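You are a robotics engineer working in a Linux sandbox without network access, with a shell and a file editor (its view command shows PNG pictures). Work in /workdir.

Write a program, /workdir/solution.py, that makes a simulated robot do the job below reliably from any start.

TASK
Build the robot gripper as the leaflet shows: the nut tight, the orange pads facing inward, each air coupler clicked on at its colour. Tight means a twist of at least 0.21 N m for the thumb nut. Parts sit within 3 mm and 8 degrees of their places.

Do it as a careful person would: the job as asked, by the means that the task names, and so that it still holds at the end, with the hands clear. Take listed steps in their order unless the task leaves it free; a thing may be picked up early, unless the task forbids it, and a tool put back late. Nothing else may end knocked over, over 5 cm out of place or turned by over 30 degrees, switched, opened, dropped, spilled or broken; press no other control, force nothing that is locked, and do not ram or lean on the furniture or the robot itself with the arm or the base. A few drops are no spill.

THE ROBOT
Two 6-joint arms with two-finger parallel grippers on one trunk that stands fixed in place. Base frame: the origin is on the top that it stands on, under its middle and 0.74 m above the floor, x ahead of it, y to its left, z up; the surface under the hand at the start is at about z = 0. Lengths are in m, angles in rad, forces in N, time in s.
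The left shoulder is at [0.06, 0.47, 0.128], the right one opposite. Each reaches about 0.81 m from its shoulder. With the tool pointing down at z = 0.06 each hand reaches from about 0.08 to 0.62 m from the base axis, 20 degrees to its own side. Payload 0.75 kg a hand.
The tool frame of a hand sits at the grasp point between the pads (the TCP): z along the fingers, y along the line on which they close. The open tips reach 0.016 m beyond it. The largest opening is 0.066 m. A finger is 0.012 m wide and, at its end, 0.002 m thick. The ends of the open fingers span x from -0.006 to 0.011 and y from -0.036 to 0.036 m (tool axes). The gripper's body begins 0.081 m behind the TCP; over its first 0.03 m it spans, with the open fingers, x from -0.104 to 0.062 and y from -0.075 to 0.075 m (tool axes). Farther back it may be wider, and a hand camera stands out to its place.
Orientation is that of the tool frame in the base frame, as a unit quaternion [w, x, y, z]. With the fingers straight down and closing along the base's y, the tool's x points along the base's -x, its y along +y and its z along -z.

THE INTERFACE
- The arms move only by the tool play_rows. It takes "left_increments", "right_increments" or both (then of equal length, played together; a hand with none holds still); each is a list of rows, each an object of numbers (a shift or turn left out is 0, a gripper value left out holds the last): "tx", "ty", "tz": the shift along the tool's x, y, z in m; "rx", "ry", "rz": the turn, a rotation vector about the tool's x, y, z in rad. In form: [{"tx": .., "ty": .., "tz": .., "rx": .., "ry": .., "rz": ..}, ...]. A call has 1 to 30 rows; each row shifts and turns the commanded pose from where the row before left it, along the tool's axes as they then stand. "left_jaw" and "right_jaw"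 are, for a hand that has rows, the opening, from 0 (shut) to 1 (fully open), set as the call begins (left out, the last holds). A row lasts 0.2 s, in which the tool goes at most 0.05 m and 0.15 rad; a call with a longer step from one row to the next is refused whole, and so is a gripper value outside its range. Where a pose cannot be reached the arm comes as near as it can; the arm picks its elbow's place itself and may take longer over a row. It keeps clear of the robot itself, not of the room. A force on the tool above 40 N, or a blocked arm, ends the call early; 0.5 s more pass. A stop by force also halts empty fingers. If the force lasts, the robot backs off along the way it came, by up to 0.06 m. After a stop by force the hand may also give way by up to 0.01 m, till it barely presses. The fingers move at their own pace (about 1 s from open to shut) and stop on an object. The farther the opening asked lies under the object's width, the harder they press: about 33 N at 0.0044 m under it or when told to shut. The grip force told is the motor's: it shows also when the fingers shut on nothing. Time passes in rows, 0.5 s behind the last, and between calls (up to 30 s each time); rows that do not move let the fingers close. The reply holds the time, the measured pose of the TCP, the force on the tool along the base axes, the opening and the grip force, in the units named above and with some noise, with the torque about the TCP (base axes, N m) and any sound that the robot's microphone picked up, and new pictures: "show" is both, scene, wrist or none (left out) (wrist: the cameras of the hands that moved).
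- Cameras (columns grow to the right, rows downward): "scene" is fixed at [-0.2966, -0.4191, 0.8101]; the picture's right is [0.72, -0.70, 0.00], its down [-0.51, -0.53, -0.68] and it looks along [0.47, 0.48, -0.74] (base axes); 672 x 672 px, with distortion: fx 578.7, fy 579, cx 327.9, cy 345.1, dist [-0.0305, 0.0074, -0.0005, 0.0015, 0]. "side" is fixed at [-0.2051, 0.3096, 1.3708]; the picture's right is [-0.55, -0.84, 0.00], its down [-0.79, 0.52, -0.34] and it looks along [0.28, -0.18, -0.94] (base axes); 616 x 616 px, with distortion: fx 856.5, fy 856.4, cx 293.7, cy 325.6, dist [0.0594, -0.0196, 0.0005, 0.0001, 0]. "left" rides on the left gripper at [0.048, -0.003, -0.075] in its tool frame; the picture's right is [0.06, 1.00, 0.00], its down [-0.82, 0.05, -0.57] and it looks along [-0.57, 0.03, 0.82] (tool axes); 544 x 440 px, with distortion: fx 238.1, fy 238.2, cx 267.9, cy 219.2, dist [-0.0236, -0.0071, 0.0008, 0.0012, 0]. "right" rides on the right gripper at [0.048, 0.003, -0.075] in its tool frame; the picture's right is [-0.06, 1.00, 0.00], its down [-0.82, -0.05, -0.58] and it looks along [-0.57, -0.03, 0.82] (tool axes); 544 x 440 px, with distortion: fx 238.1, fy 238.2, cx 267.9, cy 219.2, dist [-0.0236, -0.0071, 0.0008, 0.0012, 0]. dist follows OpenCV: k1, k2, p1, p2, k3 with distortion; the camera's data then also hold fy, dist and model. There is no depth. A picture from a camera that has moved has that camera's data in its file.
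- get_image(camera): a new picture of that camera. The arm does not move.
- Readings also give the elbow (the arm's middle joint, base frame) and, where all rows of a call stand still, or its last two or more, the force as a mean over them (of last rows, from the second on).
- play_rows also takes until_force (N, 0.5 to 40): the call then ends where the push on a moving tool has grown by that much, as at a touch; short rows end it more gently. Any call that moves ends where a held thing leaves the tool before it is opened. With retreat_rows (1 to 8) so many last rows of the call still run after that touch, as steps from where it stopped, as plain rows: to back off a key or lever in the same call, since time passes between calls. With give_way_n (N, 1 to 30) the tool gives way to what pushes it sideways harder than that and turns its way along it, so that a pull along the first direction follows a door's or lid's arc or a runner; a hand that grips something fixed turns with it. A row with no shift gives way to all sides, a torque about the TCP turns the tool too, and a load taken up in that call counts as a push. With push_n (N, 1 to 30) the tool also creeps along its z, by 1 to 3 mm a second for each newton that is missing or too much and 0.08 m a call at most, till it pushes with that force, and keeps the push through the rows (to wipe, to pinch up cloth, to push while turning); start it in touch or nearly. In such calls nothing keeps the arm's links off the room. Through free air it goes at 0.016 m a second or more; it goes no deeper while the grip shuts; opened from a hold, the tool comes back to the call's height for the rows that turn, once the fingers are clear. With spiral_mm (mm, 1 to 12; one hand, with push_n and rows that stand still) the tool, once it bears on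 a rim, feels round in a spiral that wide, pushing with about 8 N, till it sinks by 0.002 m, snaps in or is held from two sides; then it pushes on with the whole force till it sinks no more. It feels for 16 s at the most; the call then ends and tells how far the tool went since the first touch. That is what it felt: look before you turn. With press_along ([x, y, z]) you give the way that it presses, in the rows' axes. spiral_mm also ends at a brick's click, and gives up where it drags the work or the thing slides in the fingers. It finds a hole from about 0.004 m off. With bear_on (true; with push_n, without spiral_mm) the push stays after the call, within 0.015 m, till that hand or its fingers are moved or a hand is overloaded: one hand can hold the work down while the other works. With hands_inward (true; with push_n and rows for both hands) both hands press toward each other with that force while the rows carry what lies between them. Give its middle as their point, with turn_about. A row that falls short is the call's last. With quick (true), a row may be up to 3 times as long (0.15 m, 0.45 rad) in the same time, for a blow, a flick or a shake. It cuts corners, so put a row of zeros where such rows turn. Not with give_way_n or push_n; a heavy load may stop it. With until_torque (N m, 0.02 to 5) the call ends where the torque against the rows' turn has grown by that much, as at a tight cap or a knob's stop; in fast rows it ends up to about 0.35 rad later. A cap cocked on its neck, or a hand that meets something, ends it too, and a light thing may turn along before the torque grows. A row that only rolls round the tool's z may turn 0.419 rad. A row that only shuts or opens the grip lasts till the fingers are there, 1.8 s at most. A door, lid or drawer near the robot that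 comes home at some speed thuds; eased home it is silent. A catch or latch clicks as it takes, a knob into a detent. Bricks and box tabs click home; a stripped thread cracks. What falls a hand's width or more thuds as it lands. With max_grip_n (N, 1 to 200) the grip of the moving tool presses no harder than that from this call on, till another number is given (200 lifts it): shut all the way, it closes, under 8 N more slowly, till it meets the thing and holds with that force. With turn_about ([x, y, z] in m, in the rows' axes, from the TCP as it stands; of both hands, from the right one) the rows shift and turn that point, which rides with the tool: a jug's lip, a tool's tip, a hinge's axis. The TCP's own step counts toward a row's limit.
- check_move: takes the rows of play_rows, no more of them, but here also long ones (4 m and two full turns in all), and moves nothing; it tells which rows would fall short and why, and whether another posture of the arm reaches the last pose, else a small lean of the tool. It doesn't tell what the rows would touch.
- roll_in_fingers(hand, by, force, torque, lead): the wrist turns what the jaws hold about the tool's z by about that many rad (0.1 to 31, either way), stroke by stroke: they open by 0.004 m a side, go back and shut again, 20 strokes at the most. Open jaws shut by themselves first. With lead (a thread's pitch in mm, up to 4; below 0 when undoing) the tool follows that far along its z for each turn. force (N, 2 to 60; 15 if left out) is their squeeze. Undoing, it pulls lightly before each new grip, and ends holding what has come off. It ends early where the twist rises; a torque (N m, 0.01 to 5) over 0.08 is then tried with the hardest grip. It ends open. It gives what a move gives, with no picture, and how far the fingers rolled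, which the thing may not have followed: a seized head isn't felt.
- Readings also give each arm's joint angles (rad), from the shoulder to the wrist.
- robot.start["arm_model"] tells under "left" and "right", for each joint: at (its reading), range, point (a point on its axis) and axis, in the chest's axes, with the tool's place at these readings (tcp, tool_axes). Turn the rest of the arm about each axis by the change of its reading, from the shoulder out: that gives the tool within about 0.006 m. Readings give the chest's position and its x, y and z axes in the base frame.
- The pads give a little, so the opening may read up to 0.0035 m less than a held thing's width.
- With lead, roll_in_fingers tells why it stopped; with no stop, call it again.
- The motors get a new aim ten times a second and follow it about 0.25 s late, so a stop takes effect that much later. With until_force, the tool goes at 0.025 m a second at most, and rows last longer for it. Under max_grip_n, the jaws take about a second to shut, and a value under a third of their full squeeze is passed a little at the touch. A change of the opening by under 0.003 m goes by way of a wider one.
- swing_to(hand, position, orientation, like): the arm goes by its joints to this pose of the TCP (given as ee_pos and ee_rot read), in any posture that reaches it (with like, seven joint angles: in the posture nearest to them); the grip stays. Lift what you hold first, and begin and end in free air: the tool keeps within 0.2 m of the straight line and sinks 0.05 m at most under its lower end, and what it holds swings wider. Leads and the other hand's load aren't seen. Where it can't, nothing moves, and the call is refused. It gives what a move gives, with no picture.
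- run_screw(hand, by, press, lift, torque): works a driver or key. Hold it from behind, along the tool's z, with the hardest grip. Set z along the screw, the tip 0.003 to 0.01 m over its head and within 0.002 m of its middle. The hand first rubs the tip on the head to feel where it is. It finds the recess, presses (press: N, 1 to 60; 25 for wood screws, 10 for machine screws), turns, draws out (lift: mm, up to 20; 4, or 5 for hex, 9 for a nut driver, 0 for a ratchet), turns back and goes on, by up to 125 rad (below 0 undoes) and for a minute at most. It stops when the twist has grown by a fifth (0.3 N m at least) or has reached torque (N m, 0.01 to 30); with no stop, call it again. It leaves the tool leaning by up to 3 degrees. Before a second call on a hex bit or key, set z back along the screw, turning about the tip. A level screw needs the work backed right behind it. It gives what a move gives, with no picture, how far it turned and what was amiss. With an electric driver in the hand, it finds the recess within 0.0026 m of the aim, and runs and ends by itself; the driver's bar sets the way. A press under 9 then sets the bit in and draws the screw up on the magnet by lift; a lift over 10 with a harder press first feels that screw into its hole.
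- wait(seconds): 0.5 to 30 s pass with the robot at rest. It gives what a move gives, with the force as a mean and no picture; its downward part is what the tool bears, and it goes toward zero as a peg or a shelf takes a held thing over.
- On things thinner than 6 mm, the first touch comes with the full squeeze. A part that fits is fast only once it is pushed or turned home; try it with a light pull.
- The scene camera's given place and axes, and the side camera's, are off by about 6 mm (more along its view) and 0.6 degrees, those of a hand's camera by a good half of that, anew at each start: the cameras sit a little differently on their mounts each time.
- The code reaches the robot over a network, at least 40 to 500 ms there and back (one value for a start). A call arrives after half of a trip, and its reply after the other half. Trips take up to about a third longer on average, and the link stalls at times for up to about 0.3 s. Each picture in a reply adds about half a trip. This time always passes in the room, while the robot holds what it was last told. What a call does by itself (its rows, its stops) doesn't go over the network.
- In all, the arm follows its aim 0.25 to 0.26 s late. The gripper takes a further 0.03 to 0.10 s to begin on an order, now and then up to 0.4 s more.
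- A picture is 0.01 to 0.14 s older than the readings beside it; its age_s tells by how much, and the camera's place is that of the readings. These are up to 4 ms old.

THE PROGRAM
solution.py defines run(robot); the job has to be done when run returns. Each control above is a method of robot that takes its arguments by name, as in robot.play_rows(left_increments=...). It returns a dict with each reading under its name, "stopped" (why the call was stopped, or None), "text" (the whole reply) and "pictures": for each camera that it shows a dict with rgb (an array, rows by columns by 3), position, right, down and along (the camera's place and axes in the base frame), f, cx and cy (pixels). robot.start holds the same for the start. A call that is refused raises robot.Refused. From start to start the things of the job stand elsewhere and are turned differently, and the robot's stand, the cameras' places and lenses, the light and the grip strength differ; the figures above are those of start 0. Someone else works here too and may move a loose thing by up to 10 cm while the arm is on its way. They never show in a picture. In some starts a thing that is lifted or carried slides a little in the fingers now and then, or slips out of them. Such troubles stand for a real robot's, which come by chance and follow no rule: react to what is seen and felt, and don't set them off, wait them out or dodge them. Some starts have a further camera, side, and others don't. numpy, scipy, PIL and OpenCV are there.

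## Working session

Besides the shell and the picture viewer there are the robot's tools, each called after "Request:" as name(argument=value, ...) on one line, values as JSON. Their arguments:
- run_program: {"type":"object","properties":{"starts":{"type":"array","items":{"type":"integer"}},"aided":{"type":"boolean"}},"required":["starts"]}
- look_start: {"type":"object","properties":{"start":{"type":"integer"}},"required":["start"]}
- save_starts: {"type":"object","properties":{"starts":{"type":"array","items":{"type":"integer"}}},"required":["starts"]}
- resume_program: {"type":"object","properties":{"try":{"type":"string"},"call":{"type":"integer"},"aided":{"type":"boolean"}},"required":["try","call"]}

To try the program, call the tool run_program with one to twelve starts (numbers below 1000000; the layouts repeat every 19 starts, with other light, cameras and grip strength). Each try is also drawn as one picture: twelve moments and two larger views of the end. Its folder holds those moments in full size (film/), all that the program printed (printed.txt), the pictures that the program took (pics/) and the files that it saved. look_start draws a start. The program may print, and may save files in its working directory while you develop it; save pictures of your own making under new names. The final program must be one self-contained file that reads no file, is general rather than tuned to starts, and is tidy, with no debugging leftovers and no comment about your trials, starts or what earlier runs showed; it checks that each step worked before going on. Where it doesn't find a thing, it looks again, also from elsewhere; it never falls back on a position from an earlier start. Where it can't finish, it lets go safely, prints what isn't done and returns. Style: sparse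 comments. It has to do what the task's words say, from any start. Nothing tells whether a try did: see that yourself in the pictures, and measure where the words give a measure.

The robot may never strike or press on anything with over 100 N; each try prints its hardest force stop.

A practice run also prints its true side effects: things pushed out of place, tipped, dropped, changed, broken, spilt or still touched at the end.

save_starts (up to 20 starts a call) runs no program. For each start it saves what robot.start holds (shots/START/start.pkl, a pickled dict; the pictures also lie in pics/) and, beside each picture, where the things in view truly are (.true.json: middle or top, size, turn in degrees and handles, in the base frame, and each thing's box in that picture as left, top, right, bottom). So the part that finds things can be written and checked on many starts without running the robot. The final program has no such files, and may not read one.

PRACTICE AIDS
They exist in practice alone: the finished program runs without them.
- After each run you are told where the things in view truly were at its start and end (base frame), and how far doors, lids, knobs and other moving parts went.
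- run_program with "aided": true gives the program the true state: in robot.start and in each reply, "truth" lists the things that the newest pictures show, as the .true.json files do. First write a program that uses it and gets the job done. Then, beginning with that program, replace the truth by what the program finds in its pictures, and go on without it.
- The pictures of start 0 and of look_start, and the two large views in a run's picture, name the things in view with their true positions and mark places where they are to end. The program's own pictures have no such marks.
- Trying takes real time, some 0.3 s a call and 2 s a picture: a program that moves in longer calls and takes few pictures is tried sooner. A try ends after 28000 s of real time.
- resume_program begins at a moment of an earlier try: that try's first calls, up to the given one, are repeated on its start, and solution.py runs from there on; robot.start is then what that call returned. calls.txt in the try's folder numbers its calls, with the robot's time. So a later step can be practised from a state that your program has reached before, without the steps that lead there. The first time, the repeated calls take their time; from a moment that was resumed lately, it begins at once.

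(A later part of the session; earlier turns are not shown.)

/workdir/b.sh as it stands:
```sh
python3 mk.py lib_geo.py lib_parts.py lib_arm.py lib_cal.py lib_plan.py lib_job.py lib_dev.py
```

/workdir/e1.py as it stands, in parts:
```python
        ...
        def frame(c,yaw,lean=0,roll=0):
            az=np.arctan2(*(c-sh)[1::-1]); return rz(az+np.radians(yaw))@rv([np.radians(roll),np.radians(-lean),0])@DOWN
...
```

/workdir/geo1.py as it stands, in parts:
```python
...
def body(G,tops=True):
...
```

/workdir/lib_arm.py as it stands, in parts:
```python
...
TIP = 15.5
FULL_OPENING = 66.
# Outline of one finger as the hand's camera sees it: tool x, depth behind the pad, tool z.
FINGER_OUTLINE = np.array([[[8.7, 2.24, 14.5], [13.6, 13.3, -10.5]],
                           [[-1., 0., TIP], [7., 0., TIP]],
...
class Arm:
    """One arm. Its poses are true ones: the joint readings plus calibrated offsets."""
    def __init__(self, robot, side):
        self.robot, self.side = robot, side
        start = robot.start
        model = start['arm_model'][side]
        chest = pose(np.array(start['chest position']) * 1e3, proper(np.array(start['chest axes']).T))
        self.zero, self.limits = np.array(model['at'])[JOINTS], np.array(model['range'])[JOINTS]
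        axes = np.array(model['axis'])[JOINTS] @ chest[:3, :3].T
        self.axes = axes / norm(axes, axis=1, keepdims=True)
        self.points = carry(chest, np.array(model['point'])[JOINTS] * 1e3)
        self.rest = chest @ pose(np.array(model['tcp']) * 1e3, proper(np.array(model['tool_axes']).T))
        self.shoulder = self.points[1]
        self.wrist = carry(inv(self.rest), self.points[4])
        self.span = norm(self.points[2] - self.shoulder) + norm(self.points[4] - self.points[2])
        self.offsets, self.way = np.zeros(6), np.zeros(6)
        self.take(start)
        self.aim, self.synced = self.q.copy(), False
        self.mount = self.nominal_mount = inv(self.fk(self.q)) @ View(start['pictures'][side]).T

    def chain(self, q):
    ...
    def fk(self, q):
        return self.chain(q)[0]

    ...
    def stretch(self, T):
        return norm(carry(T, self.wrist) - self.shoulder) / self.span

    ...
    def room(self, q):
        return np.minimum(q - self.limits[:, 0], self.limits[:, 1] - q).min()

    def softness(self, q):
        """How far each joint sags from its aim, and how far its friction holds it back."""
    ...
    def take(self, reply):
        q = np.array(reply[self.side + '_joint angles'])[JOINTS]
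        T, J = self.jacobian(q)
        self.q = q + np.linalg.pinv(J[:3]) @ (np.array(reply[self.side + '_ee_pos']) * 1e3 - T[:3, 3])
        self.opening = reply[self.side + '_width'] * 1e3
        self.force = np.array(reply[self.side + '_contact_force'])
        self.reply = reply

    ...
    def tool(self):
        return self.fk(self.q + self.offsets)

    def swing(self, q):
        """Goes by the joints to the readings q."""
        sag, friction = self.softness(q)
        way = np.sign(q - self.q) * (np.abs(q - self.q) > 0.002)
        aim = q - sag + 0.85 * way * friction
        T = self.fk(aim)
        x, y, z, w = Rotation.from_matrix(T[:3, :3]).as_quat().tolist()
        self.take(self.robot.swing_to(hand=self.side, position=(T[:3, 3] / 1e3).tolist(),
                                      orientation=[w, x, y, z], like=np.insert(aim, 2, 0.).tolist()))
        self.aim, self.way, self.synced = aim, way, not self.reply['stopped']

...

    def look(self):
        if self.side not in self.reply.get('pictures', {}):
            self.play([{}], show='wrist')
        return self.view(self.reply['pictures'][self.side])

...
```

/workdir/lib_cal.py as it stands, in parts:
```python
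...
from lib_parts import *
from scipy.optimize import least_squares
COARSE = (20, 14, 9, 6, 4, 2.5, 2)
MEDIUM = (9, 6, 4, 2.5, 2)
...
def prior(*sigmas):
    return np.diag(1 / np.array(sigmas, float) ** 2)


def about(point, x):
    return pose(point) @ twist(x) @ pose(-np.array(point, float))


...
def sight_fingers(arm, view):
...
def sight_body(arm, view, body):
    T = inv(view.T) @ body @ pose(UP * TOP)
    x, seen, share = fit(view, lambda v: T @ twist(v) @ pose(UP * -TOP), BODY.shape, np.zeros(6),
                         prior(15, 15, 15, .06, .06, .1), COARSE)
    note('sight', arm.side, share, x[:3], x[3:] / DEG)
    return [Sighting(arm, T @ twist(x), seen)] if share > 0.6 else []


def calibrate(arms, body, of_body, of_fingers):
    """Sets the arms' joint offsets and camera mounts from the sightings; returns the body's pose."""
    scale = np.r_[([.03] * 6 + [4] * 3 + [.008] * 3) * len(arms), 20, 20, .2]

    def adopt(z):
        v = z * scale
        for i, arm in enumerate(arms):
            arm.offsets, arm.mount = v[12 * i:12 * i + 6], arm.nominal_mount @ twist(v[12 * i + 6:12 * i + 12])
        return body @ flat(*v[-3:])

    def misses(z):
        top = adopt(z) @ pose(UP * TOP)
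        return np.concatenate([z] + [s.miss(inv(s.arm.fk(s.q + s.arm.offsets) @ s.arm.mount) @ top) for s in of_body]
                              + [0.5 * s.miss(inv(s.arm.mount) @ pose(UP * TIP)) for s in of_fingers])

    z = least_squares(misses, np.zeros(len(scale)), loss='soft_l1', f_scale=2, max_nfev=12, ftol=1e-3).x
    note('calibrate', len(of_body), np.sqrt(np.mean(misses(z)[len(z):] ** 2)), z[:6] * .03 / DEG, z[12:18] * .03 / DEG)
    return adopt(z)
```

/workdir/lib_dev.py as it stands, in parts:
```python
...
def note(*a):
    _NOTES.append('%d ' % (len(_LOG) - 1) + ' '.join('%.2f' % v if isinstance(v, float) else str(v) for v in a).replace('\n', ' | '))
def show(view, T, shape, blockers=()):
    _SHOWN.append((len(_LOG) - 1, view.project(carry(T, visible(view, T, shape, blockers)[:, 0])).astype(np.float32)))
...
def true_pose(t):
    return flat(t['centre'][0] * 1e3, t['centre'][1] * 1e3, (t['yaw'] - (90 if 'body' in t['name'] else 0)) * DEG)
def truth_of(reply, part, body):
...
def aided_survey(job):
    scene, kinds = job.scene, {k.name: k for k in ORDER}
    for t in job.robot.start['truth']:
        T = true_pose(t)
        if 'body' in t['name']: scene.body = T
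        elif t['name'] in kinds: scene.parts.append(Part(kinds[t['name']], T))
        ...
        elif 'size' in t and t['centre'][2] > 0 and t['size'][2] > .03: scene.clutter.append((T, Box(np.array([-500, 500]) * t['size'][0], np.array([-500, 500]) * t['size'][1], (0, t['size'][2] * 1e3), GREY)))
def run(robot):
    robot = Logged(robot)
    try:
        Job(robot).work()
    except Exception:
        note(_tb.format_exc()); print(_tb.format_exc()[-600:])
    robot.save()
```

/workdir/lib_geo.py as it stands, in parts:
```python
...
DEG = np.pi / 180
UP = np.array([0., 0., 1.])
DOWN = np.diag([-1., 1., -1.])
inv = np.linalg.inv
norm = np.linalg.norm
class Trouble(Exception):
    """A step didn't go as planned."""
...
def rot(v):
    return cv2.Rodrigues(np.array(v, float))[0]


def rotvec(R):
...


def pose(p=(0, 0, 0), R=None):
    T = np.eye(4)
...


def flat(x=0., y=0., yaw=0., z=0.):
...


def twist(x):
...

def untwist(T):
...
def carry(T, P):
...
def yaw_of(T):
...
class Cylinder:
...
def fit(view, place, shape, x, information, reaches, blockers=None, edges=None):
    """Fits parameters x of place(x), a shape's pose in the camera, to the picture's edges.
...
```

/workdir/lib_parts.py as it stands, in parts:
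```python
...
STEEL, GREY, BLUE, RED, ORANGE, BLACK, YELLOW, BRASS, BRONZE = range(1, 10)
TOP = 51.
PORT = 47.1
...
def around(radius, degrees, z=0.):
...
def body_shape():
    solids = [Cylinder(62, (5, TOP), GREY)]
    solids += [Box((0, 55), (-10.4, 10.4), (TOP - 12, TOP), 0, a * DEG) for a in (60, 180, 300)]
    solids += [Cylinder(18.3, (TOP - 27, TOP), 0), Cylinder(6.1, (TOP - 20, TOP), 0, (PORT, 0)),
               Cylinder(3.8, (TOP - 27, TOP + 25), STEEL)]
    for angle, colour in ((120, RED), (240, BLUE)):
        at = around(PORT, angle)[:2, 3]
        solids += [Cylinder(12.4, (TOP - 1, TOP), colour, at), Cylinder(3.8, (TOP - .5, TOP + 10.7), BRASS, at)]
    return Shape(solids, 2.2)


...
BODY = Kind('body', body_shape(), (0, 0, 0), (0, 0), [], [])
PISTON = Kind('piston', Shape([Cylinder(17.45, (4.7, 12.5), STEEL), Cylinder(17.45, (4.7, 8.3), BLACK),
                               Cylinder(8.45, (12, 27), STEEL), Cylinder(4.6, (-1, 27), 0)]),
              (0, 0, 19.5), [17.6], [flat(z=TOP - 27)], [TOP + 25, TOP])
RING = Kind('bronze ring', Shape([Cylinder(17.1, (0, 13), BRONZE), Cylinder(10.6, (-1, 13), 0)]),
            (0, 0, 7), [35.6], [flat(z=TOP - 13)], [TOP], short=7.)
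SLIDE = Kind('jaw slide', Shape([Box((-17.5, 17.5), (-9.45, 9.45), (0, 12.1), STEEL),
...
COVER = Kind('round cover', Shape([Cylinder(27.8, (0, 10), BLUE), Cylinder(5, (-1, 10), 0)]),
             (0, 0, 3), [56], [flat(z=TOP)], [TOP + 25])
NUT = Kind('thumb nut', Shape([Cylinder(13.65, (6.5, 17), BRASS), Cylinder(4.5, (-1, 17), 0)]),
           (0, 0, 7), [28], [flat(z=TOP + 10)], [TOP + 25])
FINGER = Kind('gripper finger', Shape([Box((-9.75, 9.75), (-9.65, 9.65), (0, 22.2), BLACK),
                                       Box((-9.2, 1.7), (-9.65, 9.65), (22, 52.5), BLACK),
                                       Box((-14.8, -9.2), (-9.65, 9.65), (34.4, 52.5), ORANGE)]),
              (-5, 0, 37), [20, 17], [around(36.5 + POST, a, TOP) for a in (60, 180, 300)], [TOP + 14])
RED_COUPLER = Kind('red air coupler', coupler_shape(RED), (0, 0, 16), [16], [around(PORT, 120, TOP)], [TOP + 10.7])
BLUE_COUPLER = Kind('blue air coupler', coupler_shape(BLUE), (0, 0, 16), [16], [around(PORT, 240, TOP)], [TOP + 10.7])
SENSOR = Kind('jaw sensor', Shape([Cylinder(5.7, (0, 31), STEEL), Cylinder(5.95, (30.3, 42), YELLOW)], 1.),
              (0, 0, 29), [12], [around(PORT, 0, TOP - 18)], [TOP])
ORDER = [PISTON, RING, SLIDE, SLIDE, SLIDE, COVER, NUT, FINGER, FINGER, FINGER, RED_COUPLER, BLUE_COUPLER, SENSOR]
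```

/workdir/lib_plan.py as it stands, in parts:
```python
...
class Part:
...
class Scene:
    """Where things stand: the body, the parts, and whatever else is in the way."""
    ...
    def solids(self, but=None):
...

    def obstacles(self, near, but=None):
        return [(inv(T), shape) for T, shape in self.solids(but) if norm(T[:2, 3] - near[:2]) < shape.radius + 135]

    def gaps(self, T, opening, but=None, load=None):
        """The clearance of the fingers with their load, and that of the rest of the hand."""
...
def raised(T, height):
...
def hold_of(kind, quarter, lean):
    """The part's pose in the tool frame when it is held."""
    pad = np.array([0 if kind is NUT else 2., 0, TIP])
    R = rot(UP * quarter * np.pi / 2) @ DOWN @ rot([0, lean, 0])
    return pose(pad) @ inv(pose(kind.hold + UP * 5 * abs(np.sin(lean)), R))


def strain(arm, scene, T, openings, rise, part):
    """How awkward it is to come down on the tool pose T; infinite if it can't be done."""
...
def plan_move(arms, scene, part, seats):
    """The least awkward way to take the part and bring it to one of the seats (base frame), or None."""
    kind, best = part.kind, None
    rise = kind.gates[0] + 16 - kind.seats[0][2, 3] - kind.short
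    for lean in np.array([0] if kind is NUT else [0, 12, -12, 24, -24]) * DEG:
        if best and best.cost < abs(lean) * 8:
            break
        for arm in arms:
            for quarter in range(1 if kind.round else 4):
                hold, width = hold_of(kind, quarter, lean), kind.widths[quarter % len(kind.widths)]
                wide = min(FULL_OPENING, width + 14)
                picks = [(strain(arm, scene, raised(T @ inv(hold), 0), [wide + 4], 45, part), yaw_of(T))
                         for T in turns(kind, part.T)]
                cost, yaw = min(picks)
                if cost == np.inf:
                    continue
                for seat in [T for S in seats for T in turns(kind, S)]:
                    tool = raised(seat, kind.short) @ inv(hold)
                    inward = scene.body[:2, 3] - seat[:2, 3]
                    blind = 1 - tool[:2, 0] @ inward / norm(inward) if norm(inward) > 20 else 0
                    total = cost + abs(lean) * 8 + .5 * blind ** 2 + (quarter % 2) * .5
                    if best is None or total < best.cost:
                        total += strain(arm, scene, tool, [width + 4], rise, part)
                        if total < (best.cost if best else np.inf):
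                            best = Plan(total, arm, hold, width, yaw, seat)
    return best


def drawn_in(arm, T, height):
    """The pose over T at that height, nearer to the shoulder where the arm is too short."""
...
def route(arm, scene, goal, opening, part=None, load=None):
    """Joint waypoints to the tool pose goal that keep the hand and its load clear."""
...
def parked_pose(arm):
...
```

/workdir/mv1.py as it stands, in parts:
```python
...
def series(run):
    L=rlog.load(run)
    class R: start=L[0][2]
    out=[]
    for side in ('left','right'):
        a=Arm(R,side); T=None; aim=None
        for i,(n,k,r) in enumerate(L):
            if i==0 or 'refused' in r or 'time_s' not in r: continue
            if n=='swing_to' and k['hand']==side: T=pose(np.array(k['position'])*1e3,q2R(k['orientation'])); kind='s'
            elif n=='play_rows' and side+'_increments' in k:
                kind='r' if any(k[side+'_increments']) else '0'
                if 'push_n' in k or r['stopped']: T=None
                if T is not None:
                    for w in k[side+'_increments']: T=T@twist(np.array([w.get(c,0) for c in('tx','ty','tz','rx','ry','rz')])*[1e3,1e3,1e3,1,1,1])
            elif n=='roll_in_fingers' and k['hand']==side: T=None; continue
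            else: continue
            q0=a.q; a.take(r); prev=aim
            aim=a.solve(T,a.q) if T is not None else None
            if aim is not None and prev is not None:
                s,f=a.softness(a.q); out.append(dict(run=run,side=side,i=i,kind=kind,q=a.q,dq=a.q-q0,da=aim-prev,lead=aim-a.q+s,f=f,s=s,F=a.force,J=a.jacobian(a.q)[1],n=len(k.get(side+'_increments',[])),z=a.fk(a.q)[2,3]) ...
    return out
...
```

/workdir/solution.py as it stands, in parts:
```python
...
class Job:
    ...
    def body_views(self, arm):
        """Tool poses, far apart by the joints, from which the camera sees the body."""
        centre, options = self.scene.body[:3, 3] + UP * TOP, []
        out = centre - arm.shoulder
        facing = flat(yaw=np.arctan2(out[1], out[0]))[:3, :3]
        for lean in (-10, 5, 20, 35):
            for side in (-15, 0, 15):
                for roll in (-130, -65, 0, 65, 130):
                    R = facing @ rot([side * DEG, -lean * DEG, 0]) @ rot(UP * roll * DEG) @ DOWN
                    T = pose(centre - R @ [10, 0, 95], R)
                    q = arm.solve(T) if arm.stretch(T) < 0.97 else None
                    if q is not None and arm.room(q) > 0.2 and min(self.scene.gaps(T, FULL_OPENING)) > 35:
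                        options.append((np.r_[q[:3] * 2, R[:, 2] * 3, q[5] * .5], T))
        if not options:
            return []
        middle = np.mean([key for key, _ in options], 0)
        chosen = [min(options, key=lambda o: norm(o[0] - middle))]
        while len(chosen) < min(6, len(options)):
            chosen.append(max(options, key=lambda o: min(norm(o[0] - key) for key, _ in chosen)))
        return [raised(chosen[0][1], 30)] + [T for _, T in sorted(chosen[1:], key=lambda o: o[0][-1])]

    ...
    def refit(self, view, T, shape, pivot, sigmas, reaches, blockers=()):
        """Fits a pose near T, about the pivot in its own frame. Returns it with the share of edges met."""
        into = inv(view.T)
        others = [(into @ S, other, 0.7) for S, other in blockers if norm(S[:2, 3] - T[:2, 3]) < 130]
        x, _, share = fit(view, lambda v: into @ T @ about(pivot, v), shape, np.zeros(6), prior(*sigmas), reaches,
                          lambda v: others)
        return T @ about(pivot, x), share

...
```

View /workdir/v/a.png

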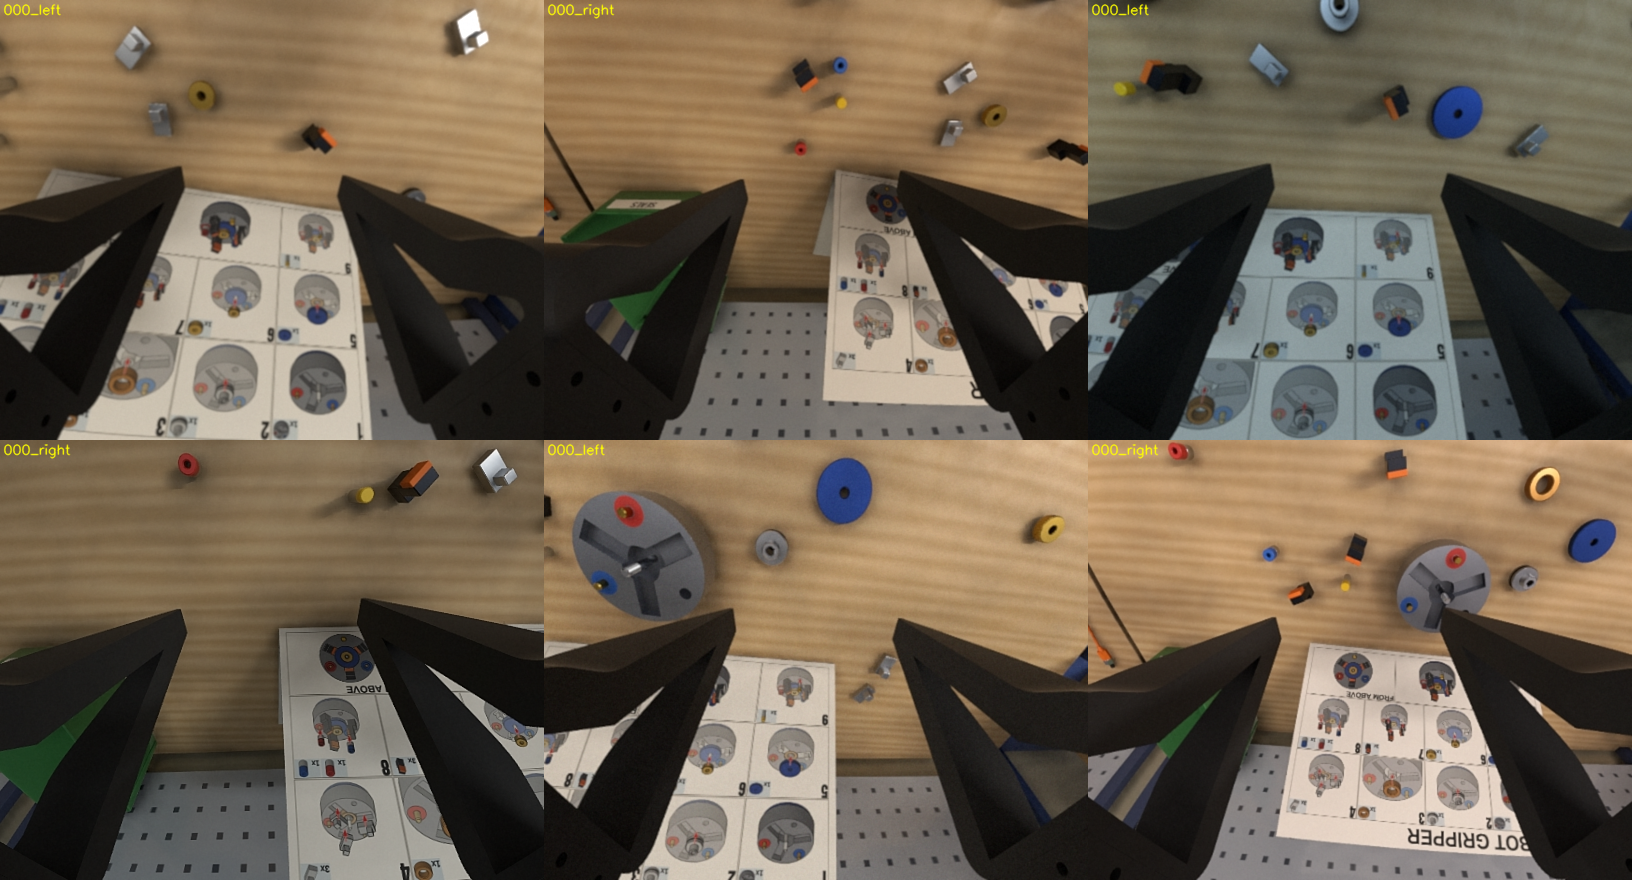

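```bash
cd /workdir; mkdir -p old; cp lib_*.py old/; python3 - <<'E'
import re
s=open('lib_arm.py').read()
a=s.index('    def swing(self, q):'); b=s.index('    def look(self):')
s=s[:a]+'''    def aim_for(self, q, way):
        """The aim that brings joints moving that way to q; those of way 0 are left slack there."""
        sag, friction = self.softness(q)
        return q - sag + friction * (self.bias + way * self.lead)

    def learn(self, start, way):
        miss = (self.aim - self.aim_for(self.q, way)) / self.softness(self.q)[1]
        miss = 0.1 * np.clip(miss, -1, 1) * ((self.q - start) * way > 2e-3)
        self.bias, self.lead = self.bias + miss, np.clip(self.lead + miss * way, 0.2, 2.5)

    def call(self, control, **arguments):
        try:
            self.take(getattr(self.robot, control)(**arguments))
        except self.robot.Refused as refusal:
            raise Trouble(f'{control} was refused: {refusal}')
        self.synced = self.synced and not self.reply['stopped']

    def swing(self, q):
        """Goes by the joints to the readings q."""
        start, way = self.q, np.sign(q - self.q) * (np.abs(q - self.q) > SLACK)
        aim = self.aim_for(q, way)
        T = self.fk(aim)
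        x, y, z, w = Rotation.from_matrix(T[:3, :3]).as_quat().tolist()
        self.call('swing_to', hand=self.side, position=(T[:3, 3] / 1e3).tolist(), orientation=[w, x, y, z],
                  like=np.insert(aim, 2, 0.).tolist())
        self.aim, self.synced = aim, not self.reply['stopped']
        if not self.synced:
            raise Trouble('the arm was stopped')
        self.learn(start, way)

    def play(self, rows, opening=None, **options):
        options[self.side + '_increments'] = rows
        if opening is not None:
            options[self.side + '_jaw'] = float(np.clip(opening / FULL_OPENING, 0, 1))
        self.call('play_rows', **options)

    def glide(self, path, touching=False, **options):
        """Moves through joint readings."""
        if not self.synced:
            self.swing(self.q)
        start, anchor, aim, way, rows = self.q, self.q, self.aim, np.zeros(6), []
        for q in path:
            moving = np.abs(q - anchor) > SLACK
            way, anchor = np.where(moving, np.sign(q - anchor), way), np.where(moving, q, anchor)
            before, aim = self.fk(aim), self.aim_for(q, way)
            step = untwist(inv(before) @ self.fk(aim)) / [1e3, 1e3, 1e3, 1, 1, 1]
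            rows.append(dict(zip(('tx', 'ty', 'tz', 'rx', 'ry', 'rz'), step.tolist())))
        self.play(rows + [{}], **options)
        self.aim = aim
        if not touching:
            if self.reply['stopped']:
                raise Trouble('the arm was stopped')
            self.learn(start, way)

    def line(self, T, pace=15., **options):
        """Moves straight to T, by at most pace mm a row."""
        here, path = self.tool, [self.q]
        shift, turn = T[:3, 3] - here[:3, 3], rotvec(here[:3, :3].T @ T[:3, :3])
        n = int(min(28, max(norm(shift) / pace, norm(turn) / 0.08) + 1))
        for u in np.arange(1, n + 1) / n:
            path.append(self.solve(pose(here[:3, 3] + u * shift, here[:3, :3] @ rot(u * turn)), path[-1]))
            if path[-1] is None:
                raise Trouble('out of reach')
        self.glide(path[1:], **options)

    def levers(self, point):
        """Where a point of the tool is, and how base, shoulder and elbow move it."""
        T, axes, points = self.chain(self.q + self.offsets)
        p = carry(T, point)
        return p, np.cross(axes[:3], p - points[:3]).T

    def line_up(self, point, target, above, tolerance):
        """Brings a point of the tool to where the shoulder alone would lower it on the target."""
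        for count in range(12):
            p, J = self.levers(point)
            step = np.linalg.solve(J, target - p)
            step *= np.abs(step) * norm(J[:2], axis=0) > tolerance * (1 + count / 12)
            rise = target[2] + above - p[2] - J[2, 2] * step[2]
            step[1] = rise / J[2, 1] if abs(rise) > 1 else 0
            if not step.any():
                break
            self.glide([self.q + np.r_[step, 0, 0, 0]])
        note('  lined', count, np.linalg.solve(J, target - p) * norm(J[:2], axis=0), p[2] - target[2] - above)

    def dip(self, point, depth):
        step = np.array([0, -depth / self.levers(point)[1][2, 1], 0, 0, 0, 0])
        self.glide([self.q + u * step for u in np.linspace(.2, 1, 5)], touching=True)

    def relax(self):
        self.glide([self.q], touching=True)

    def grip(self, opening):
        self.play([{}], opening)

'''+s[b:]
s=s.replace("self.offsets, self.way = np.zeros(6), np.zeros(6)","self.offsets, self.bias, self.lead = np.zeros(6), np.zeros(6), np.full(6, 0.9)")
s=s.replace("FULL_OPENING = 66.\n","FULL_OPENING = 66.\nSLACK = np.array([5, 5, 7, 15, 15, 40]) * 1e-4\n")
open('lib_arm.py','w').write(s)

s=open('lib_parts.py').read()
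s=s.replace("TOP = 51.","TOP = 50.\nSTUD = 75.5")
s=s.replace("(TOP - 27, TOP + 25), STEEL","(TOP - 28, STUD), STEEL").replace("Cylinder(18.3, (TOP - 27, TOP), 0)","Cylinder(18.3, (TOP - 28, TOP), 0)")
s=s.replace("[flat(z=TOP - 27)], [TOP + 25, TOP]","[flat(z=TOP - 28)], [STUD, TOP]").replace("[TOP + 25]","[STUD]").replace("flat(z=TOP - 13)","flat(z=TOP - 13.7)").replace("around(PORT, 0, TOP - 18)","around(PORT, 0, TOP - 20)")
open('lib_parts.py','w').write(s)

s=open('lib_cal.py').read()
a=s.index('def calibrate(')
s=s[:a].replace("from scipy.optimize import least_squares\n","")+'''class Calibration:
    """Finds the arms' joint offsets, the camera mounts and the body's pose from sightings."""

    def __init__(self, arms, body):
        self.arms, self.rough, self.of_body, self.of_fingers = arms, body, [], []
        self.scale = np.r_[([.03] * 6 + [4] * 3 + [.008] * 3) * len(arms), 40, 40, .2]
        self.z = np.zeros(len(self.scale))

    def adopt(self, z):
        v = z * self.scale
        for i, arm in enumerate(self.arms):
            arm.offsets, arm.mount = v[12 * i:12 * i + 6], arm.nominal_mount @ twist(v[12 * i + 6:12 * i + 12])
        return self.rough @ flat(*v[-3:])

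    def misses(self, z):
        top = self.adopt(z) @ pose(UP * TOP)
        return np.concatenate([s.miss(inv(s.arm.fk(s.q + s.arm.offsets) @ s.arm.mount) @ top) for s in self.of_body]
                              + [0.5 * s.miss(inv(s.arm.mount) @ pose(UP * TIP)) for s in self.of_fingers])

    def solve(self):
        z, unit = self.z, np.eye(len(self.z))
        for tolerance in (30, 5):
            r = self.misses(z)
            J = np.stack([(self.misses(z + 1e-4 * e) - r) / 1e-4 for e in unit], 1)
            step, weight = z * 0, r * 0 + 1
            for _ in range(8):
                step = -np.linalg.solve((J.T * weight) @ J + unit, (J.T * weight) @ r + z)
                weight = np.repeat(1 / (1 + (norm((r + J @ step).reshape(-1, 6), axis=1) / tolerance) ** 2), 6)
            z = z + step
        self.z = z
        note('calibrate', len(self.of_body), np.sqrt(np.mean(self.misses(z) ** 2)), z[:6] * .03 / DEG, z[12:18] * .03 / DEG)
        return self.adopt(z)
'''
open('lib_cal.py','w').write(s)

s=open('lib_plan.py').read()
s=s.replace("pad = np.array([0 if kind is NUT else 2., 0, TIP])","pad = np.array([2., 0, TIP])")
s=s.replace("np.array([0] if kind is NUT else [0, 12, -12, 24, -24])","np.array([0, 12, -12, 24, -24])")
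s=s.replace("rise = kind.gates[0] + 16 - kind.seats[0][2, 3] - kind.short","rise = scene.top() + 14 - seats[0][2, 3] - kind.short")
s=s.replace("    def obstacles(self","""    def top(self):
        return max([STUD] + [p.seat[2, 3] + p.kind.shape.height for p in self.parts if p.seat is not None])

    def obstacles(self""")
s=s.replace("[wide + 4], 45, part)","[wide + 4], 75 - kind.hold[2], part)")
open('lib_plan.py','w').write(s)
E
cat > lib_job.py <<'E'
from lib_plan import *
PAD = np.array([2., 0, TIP - 4])


class Job:
    def __init__(self, robot):
        self.robot = robot
        self.arms = [Arm(robot, side) for side in ('left', 'right')]
        self.scene = Scene(self.arms)
        self.active = None
        self.part = self.hold = self.anchor = self.width = None

    def travel(self, arm, goal):
        if self.active not in (None, arm):
            self.park(self.active)
        self.active = arm
        load = None if self.part is None else carry(self.hold, self.part.kind.shape.corners[::12, 0])
        for q in route(arm, self.scene, goal, arm.opening, self.part, load):
            if np.abs(q - arm.q).max() > 0.01 or not arm.synced:
                arm.swing(q)
                self.check_grip(arm)

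    def park(self, arm):
        self.travel(arm, parked_pose(arm))
        self.active = None

    def survey_views(self):
        views = []
        for arm in self.arms:
            arm.grip(FULL_OPENING)
            for x, y, lean in ((120, 310, 0), (110, 130, 0), (240, 130, 0), (370, 130, 0), (370, 130, 25),
                               (370, 340, 25), (370, 340, 0), (240, 340, 0)):
                T = pose((x, y * np.sign(arm.shoulder[1]), 240), rot([0, -lean * DEG, 0]) @ DOWN)
                try:
                    self.travel(arm, drawn_in(arm, T, 0))
                except Trouble as t:
                    note('survey', x, y, t)
                    continue
                views.append(arm.look())
                note('SURVEY', arm.side)
        return views

    def body_views(self, arm):
        """Tool poses, far apart by the joints, from which the camera sees the body."""
        centre, options = self.scene.body[:3, 3] + UP * TOP, []
        out = centre - arm.shoulder
        facing = flat(yaw=np.arctan2(out[1], out[0]))[:3, :3]
        for lean in (-10, 5, 20, 35):
            for side in (-15, 0, 15):
                for roll in (-130, -65, 0, 65, 130):
                    R = facing @ rot([side * DEG, -lean * DEG, 0]) @ rot(UP * roll * DEG) @ DOWN
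                    T = pose(centre - R @ [10, 0, 95], R)
                    q = arm.solve(T) if arm.stretch(T) < 0.97 else None
                    if q is not None and arm.room(q) > 0.2 and min(self.scene.gaps(T, FULL_OPENING)) > 35:
                        options.append((np.r_[q[:3] * 2, R[:, 2] * 3, q[5] * .5], T))
        if not options:
            return []
        middle = np.mean([key for key, _ in options], 0)
        chosen = [min(options, key=lambda o: norm(o[0] - middle))]
        while len(chosen) < min(6, len(options)):
            chosen.append(max(options, key=lambda o: min(norm(o[0] - key) for key, _ in chosen)))
        return [raised(chosen[0][1], 30)] + [T for _, T in sorted(chosen[1:], key=lambda o: o[0][-1])]

    def calibrate(self):
        known = Calibration(self.arms, self.scene.body)
        for arm in self.arms[::-1]:
            for i, T in enumerate(self.body_views(arm)):
                try:
                    self.travel(arm, drawn_in(arm, T, 0))
                except Trouble:
                    continue
                view = arm.look()
                known.of_fingers += sight_fingers(arm, view) if i < 3 else []
                found = sight_body(arm, view, self.scene.body)
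                for shift in ([12, 0], [-12, 0], [0, 12], [0, -12], [24, 0], [-24, 0], [0, 24], [0, -24]):
                    found = found or sight_body(arm, view, self.scene.body @ flat(*shift))
                known.of_body += found
                self.scene.body = known.solve()
        note('CAL', repr(known.z.round(4).tolist()))

    def refit(self, view, T, shape, pivot, sigmas, reaches, blockers=()):
        """Fits a pose near T, about the pivot in its own frame. Returns it with the share of edges met."""
        into = inv(view.T)
        others = [(into @ S, other, 0.7) for S, other in blockers if norm(S[:2, 3] - T[:2, 3]) < 130]
        x, _, share = fit(view, lambda v: into @ T @ about(pivot, v), shape, np.zeros(6), prior(*sigmas), reaches,
                          lambda v: others)
        show(view, into @ T @ about(pivot, x), shape, others)
        return T @ about(pivot, x), share

    def check_grip(self, arm):
        if self.part is not None and arm.opening < self.width - 4:
            raise Trouble('it slipped out')

    def sight_load(self, arm, view):
        into, shape = inv(arm.mount), self.part.kind.shape

        def attempt(start, sigmas, reaches):
            x, _, share = fit(view, lambda v: into @ about(PAD, v) @ self.anchor, shape, start, prior(*sigmas), reaches)
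            return share, x

        share, x = attempt(np.zeros(6), (1.2, .4, 1, .005, .012, .01), MEDIUM[1:])
        loose, y = max((attempt([0, 0, dz, 0, ry, 0], (4, .5, 5, .02, .25, .02), MEDIUM)
                        for dz, ry in ((0, 0), (5, 0), (0, .2), (0, -.2))), key=lambda r: r[0])
        note('  held', share, x[:3], x[3:] / DEG, 'loose', loose, y[:3], y[3:] / DEG, 'true', true_hold(arm, self.part, self.anchor), arm.opening)
        if loose > max(share + 0.1, 0.45):
            note('  SLID')
            x = y
            self.hold = self.anchor = about(PAD, y) @ self.anchor
        else:
            self.hold = about(PAD, x) @ self.anchor
        show(view, into @ self.hold, shape)

    def pick(self, part, plan):
        arm, kind = plan.arm, part.kind
        part.T = flat(*part.T[:2, 3], plan.yaw)
        arm.grip(plan.opening)
        self.travel(arm, raised(part.T @ inv(plan.hold), max(75 - kind.hold[2], 35)))
        for height, reaches in ((kind.shape.height - kind.hold[2] + 8, (16, 12) + MEDIUM), (0, MEDIUM)):
            view = arm.look()
            T, share = self.refit(view, part.T, kind.shape, kind.hold, (6, 6, .7, .003, .003, .003 if kind.round else .1),
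                                  reaches, self.scene.solids(part))
            note('  seen', share, untwist(inv(part.T) @ T))
            if share < 0.35:
                raise Trouble('it is no longer there')
            part.T = flat(*T[:2, 3], yaw_of(T), T[2, 3])
            goal = part.T @ inv(plan.hold)
            arm.line(raised(goal, height), 8, **({'show': 'wrist'} if height else {}))
            note('  down', untwist(inv(raised(goal, height)) @ arm.tool)[:3], arm.force)
        arm.line_up(PAD, carry(goal, PAD), 0, 0.8)
        arm.relax()
        arm.grip(0)
        note('  grip', arm.opening, untwist(inv(goal) @ arm.tool)[:3], arm.force)
        if not plan.width - 4.5 < arm.opening < plan.width + 2:
            raise Trouble('the grasp missed')
        self.anchor = inv(arm.tool) @ part.T
        self.anchor[1, 3] -= carry(self.anchor, kind.hold)[1]
        self.part, self.hold, self.width = part, self.anchor, arm.opening
        arm.line(raised(arm.tool, 20), 8, show='wrist')
        self.check_grip(arm)
        self.sight_load(arm, arm.look())

    def observe(self, arm, seat, first=False):
        scene, view = self.scene, arm.look()
        self.check_grip(arm)
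        self.sight_load(arm, view)
        blockers = scene.solids(self.part)[1:] + [(arm.tool @ self.hold, self.part.kind.shape)]
        pivot = np.r_[seat[:2, 3], TOP]
        T, share = self.refit(view, scene.body, BODY.shape, pivot, (3, 3, 1, .003, .003, .03),
                              COARSE[1:] if first else MEDIUM[1:], blockers)
        note('  body', share, untwist(inv(scene.body @ pose(pivot)) @ T @ pose(pivot)), T[2, 3], truth_of(arm.reply, self.part, T))
        if share < 0.45:
            raise Trouble('the body is not where it was')
        scene.body = flat(yaw=yaw_of(T))
        scene.body[:3, 3] = carry(T, pivot) - carry(scene.body, pivot)

    def insert(self, plan):
        arm, part, scene = plan.arm, self.part, self.scene
        kind, seat = part.kind, inv(scene.body) @ plan.seat
        floor = seat[2, 3] + kind.short

        def goal(height):
            return scene.body @ raised(seat, height - seat[2, 3]) @ inv(self.hold)

        def height():
            return (inv(scene.body) @ arm.tool @ self.hold)[2, 3]

        def error():
            return untwist(inv(seat) @ inv(scene.body) @ arm.tool @ self.hold) * [1, 1, 1, 1 / DEG, 1 / DEG, 1 / DEG]

        gate = kind.gates[0]
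        self.travel(arm, goal(scene.top() + 14))
        self.observe(arm, seat, True)
        for attempt in range(4):
            if height() > gate + 25:
                arm.line(goal(gate + 15), 6, show='wrist')
                self.observe(arm, seat)
            arm.line(goal(gate + 6), 4, show='wrist')
            note(' moved', error())
            self.observe(arm, seat)
            foot = self.hold[:3, 3]
            arm.line_up(foot, carry(goal(gate), foot), 4, 0.35)
            note(' hover', error())
            arm.dip(foot, height() - gate + 6.5)
            note(' dip', height() - gate, error(), arm.force)
            if height() > gate - 2.8 and attempt > 0:
                self.feel(arm)
                note(' spiral', height() - gate, error(), arm.force)
            if height() < gate - 2.8:
                break
            arm.line(goal(gate + 10), 4, show='wrist')
            self.observe(arm, seat)
        else:
            raise Trouble('it does not go in')
        heard, felt = [arm.reply.get('heard')], 0
        while kind is not NUT:
            before = height()
            arm.line(goal(max(before - 9, floor - 4)), 2.5, touching=True)
            heard.append(arm.reply.get('heard'))
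            note(' push', error(), arm.force, heard[-1])
            self.check_grip(arm)
            if height() < floor + 1.5:
                break
            if before - height() < 1.5:
                if height() < floor + 4 or felt == 2:
                    break
                felt += 1
                self.feel(arm)
                note(' spiral', error(), arm.force)
        if kind in (RED_COUPLER, BLUE_COUPLER, PISTON):
            for depth in (7, 11, 15):
                if not any(heard) and (kind is not PISTON or depth < 10):
                    arm.line(goal(floor - depth), 2, touching=True)
                    heard.append(arm.reply.get('heard'))
                    note(' more', error(), arm.force, heard[-1])
        arm.relax()
        arm.grip(self.width + (3.5 if kind is PISTON else 6))
        note(' open', error(), arm.opening)
        part.seat, self.part = seat, None
        arm.line(raised(arm.tool, max(TOP, height() + kind.shape.height) + 12 - carry(arm.tool, UP * TIP)[2]), 5)
        arm.grip(45)
        self.inspect(arm, part)

    def feel(self, arm):
        arm.relax()
        arm.play([{}] * 3, push_n=10, spiral_mm=3, press_along=(-arm.tool[2, :3]).tolist())
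        note('   felt', arm.reply['text'].split('\n')[-1][-250:], arm.reply['stopped'])
        arm.synced = False

    def inspect(self, arm, part):
        scene, view = self.scene, arm.look()
        pivot = np.r_[part.seat[:2, 3], TOP]
        T, met = self.refit(view, scene.body, BODY.shape, pivot, (3, 3, 1, .003, .003, .03), MEDIUM, scene.solids()[1:])
        if met > 0.45:
            scene.body = flat(yaw=yaw_of(T))
            scene.body[:3, 3] = carry(T, pivot) - carry(scene.body, pivot)
        S, share = self.refit(view, scene.body @ part.seat, part.kind.shape, UP * 0, (.6, .6, 5, .02, .02, .01), COARSE[1:], scene.solids(part))
        note(' DONE', met, share, untwist(inv(scene.body @ part.seat) @ S)[:3], truth_of(arm.reply, part, scene.body))
        return S

    def tighten(self, nut):
        scene = self.scene
        options = [(strain(arm, scene, T, [40], 35, nut) + (abs(q[5]) * .1 if q is not None else 0), i, arm, T)
                   for arm in self.arms for i in range(12)
                   for T in [scene.body @ flat(yaw=i * np.pi / 6, z=TOP + 19.7 + 7 + TIP) @ pose(R=DOWN)] for q in [arm.solve(T)]]
        cost, i, arm, T = min(options, key=lambda o: o[0])
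        note(' tighten', cost, arm.side)
        arm.grip(40)
        self.travel(arm, raised(T, 35))
        S = self.inspect(arm, nut)
        T = raised(scene.body @ flat(yaw=i * np.pi / 6, z=7 + TIP) @ pose(R=DOWN), np.clip(S[2, 3], 60, 71))
        arm.line(T, 6)
        arm.line_up(UP * (TIP - 4), carry(T, UP * (TIP - 4)), 0, 0.4)
        arm.relax()
        for _ in range(5):
            arm.call('roll_in_fingers', hand=arm.side, by=20, force=20, torque=0.32, lead=1.5)
            arm.synced = False
            stop = arm.reply['stopped']
            note(' roll', untwist(inv(T) @ arm.tool)[:3], arm.tool[:2, 2] / DEG, arm.force, arm.opening, stop, arm.reply.get('fingers rolled'), arm.reply.get('heard'))
            arm.look()
            note('  truth', truth_of(arm.reply, nut, scene.body))
            if stop:
                break
        arm.grip(40)
        arm.line(raised(arm.tool, 25), 6)
        self.inspect(arm, nut)

    def let_go(self):
        arm = self.active
        if arm is None:
            return
        if self.part is not None and arm.opening > self.width - 4:
            part, T = self.part, self.part.T @ inv(self.hold)
            arm.line(raised(arm.tool, 30), 6)
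            self.travel(arm, raised(T, 50))
            arm.line(raised(T, -2), 5, touching=True)
            arm.relax()
        self.part = None
        arm.grip(min(FULL_OPENING, arm.opening + 14))
        arm.line(drawn_in(arm, arm.tool, 140), 10)

    def work(self):
        scene = self.scene
        aided_survey(self)
        for arm in self.arms:
            self.park(arm)
        self.survey_views()
        self.calibrate()
        for kind in ORDER:
            for attempt in range(3):
                try:
                    aided_update(self, attempt)
                    taken = [p.seat[:2, 3] for p in scene.parts if p.kind is kind and p.seat is not None]
                    seats = [scene.body @ S for S in kind.seats if all(norm(S[:2, 3] - t) > 10 for t in taken)]
                    part = ([p for p in scene.parts if p.kind is kind and p.seat is None] + [None])[0]
                    plan = part and plan_move(self.arms, scene, part, seats)
                    note('PART', kind.name, plan and (plan.arm.side, round(plan.cost, 1), plan.hold[:3, 2].round(2)), plan and plan.arm.reply['time_s'])
                    if plan is None:
                        break
                    self.pick(part, plan)
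                    self.insert(plan)
                    if kind is NUT:
                        self.tighten(part)
                    break
                except Trouble as trouble:
                    note('TROUBLE', kind.name, trouble)
                    try:
                        self.let_go()
                    except Trouble as trouble:
                        note('TROUBLE letting go', trouble)
                        self.part = None
        self.park(self.active)
        note('LEADS', *[a.lead for a in self.arms], *[a.bias for a in self.arms])
E
python3 - <<'E'
s=open('/workdir/lib_dev.py').read()
s=s.replace("def run(robot):",'''def aided_update(job, attempt):
    if not attempt: return
    job.park(job.active)
    scene, kinds, th = job.scene, {k.name: k for k in ORDER}, {}
    for cam in ('scene', 'side'):
        if cam in job.robot.start['pictures']:
            for t in job.robot.get_image(camera=cam)['truth']: th[t['name'], tuple(t.get('centre', ()))] = t
    scene.parts = [p for p in scene.parts if p.seat is not None]
    for t in th.values():
        if 'body' in t['name']: scene.body = true_pose(t)
    for t in th.values():
        if t['name'] in kinds and (t['foot_top_z'][0] < .004 or t['tilt'] > 8):
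            if t['tilt'] < 8: scene.parts.append(Part(kinds[t['name']], true_pose(t)))
            else: note('TOPPLED', t)
def true_hold(arm, part, anchor):
    C = [t for t in arm.reply.get('truth') or [] if t['name'] == part.kind.name]
    if not C: return ''
    t = min(C, key=lambda t: norm(np.array(t['centre']) * 1e3 - arm.tool[:3, 3]))
    c = np.array([-2.5 if part.kind is FINGER else 0, 0, part.kind.shape.height / 2])
    return '%s t%d' % ((carry(inv(arm.tool), np.array(t['centre']) * 1e3) - carry(anchor, c)).round(1), t['tilt'])
def run(robot):''')
open('/workdir/lib_dev.py','w').write(s)
E
sh b.sh; python3 t2.py 3 8 9 12 14 15 18
```

```text
3 [174. -47.] [6, 6] l3.7 l3.0 l1.2 l1.5 r0.9 l1.1 r0.2 r0.0 r0.0 l1.5 r1.4 r1.4 r2.3 3s
8 [176. -90.] [6, 6] l5.4/12 l4.6 l0.7 l3.8/12 l6.0/12 l2.6 l1.8 r1.7 r0.0 l2.0 r1.5 r1.4 r2.2 4s
9 [292.  75.] [6, 6] l3.7 l3.0 l0.5 l0.5 l0.5 l1.1 l0.2 l0.1 r1.8/12 l2.4/12 r2.6/12 l1.4 NONE(jaw sensor 125,-281) 4s
12 [355. -67.] [6, 6] r6.4/12 l6.2/24 r0.5 l6.4/24 l8.5/24 l4.3/12 l3.5/12 r0.0 r0.0 r1.0 r1.4 r1.4 r3.2 4s
14 [368. -91.] [6, 6] r5.5/12 r3.0 l5.3/12 NONE(jaw slide 575,183) NONE(jaw slide 512,205) r4.4/24 l4.3/24 r0.0 r0.2 r1.0 r1.4 r1.4 r3.1 4s
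15 [ 239. -101.] [6, 6] l6.4/12 l5.5/12 r1.3 l2.5 l6.3/24 l4.0/12 l2.8/12 r0.0 r0.2 r1.7 r1.4 r1.4 r3.9/24 4s
18 [234. -21.] [6, 6] l3.7 l3.0 l0.5 r0.9 NONE(jaw slide 548,297) l1.1 l0.2 l0.0 l0.3 r0.0 r1.4 r1.5 r2.2 3s
```

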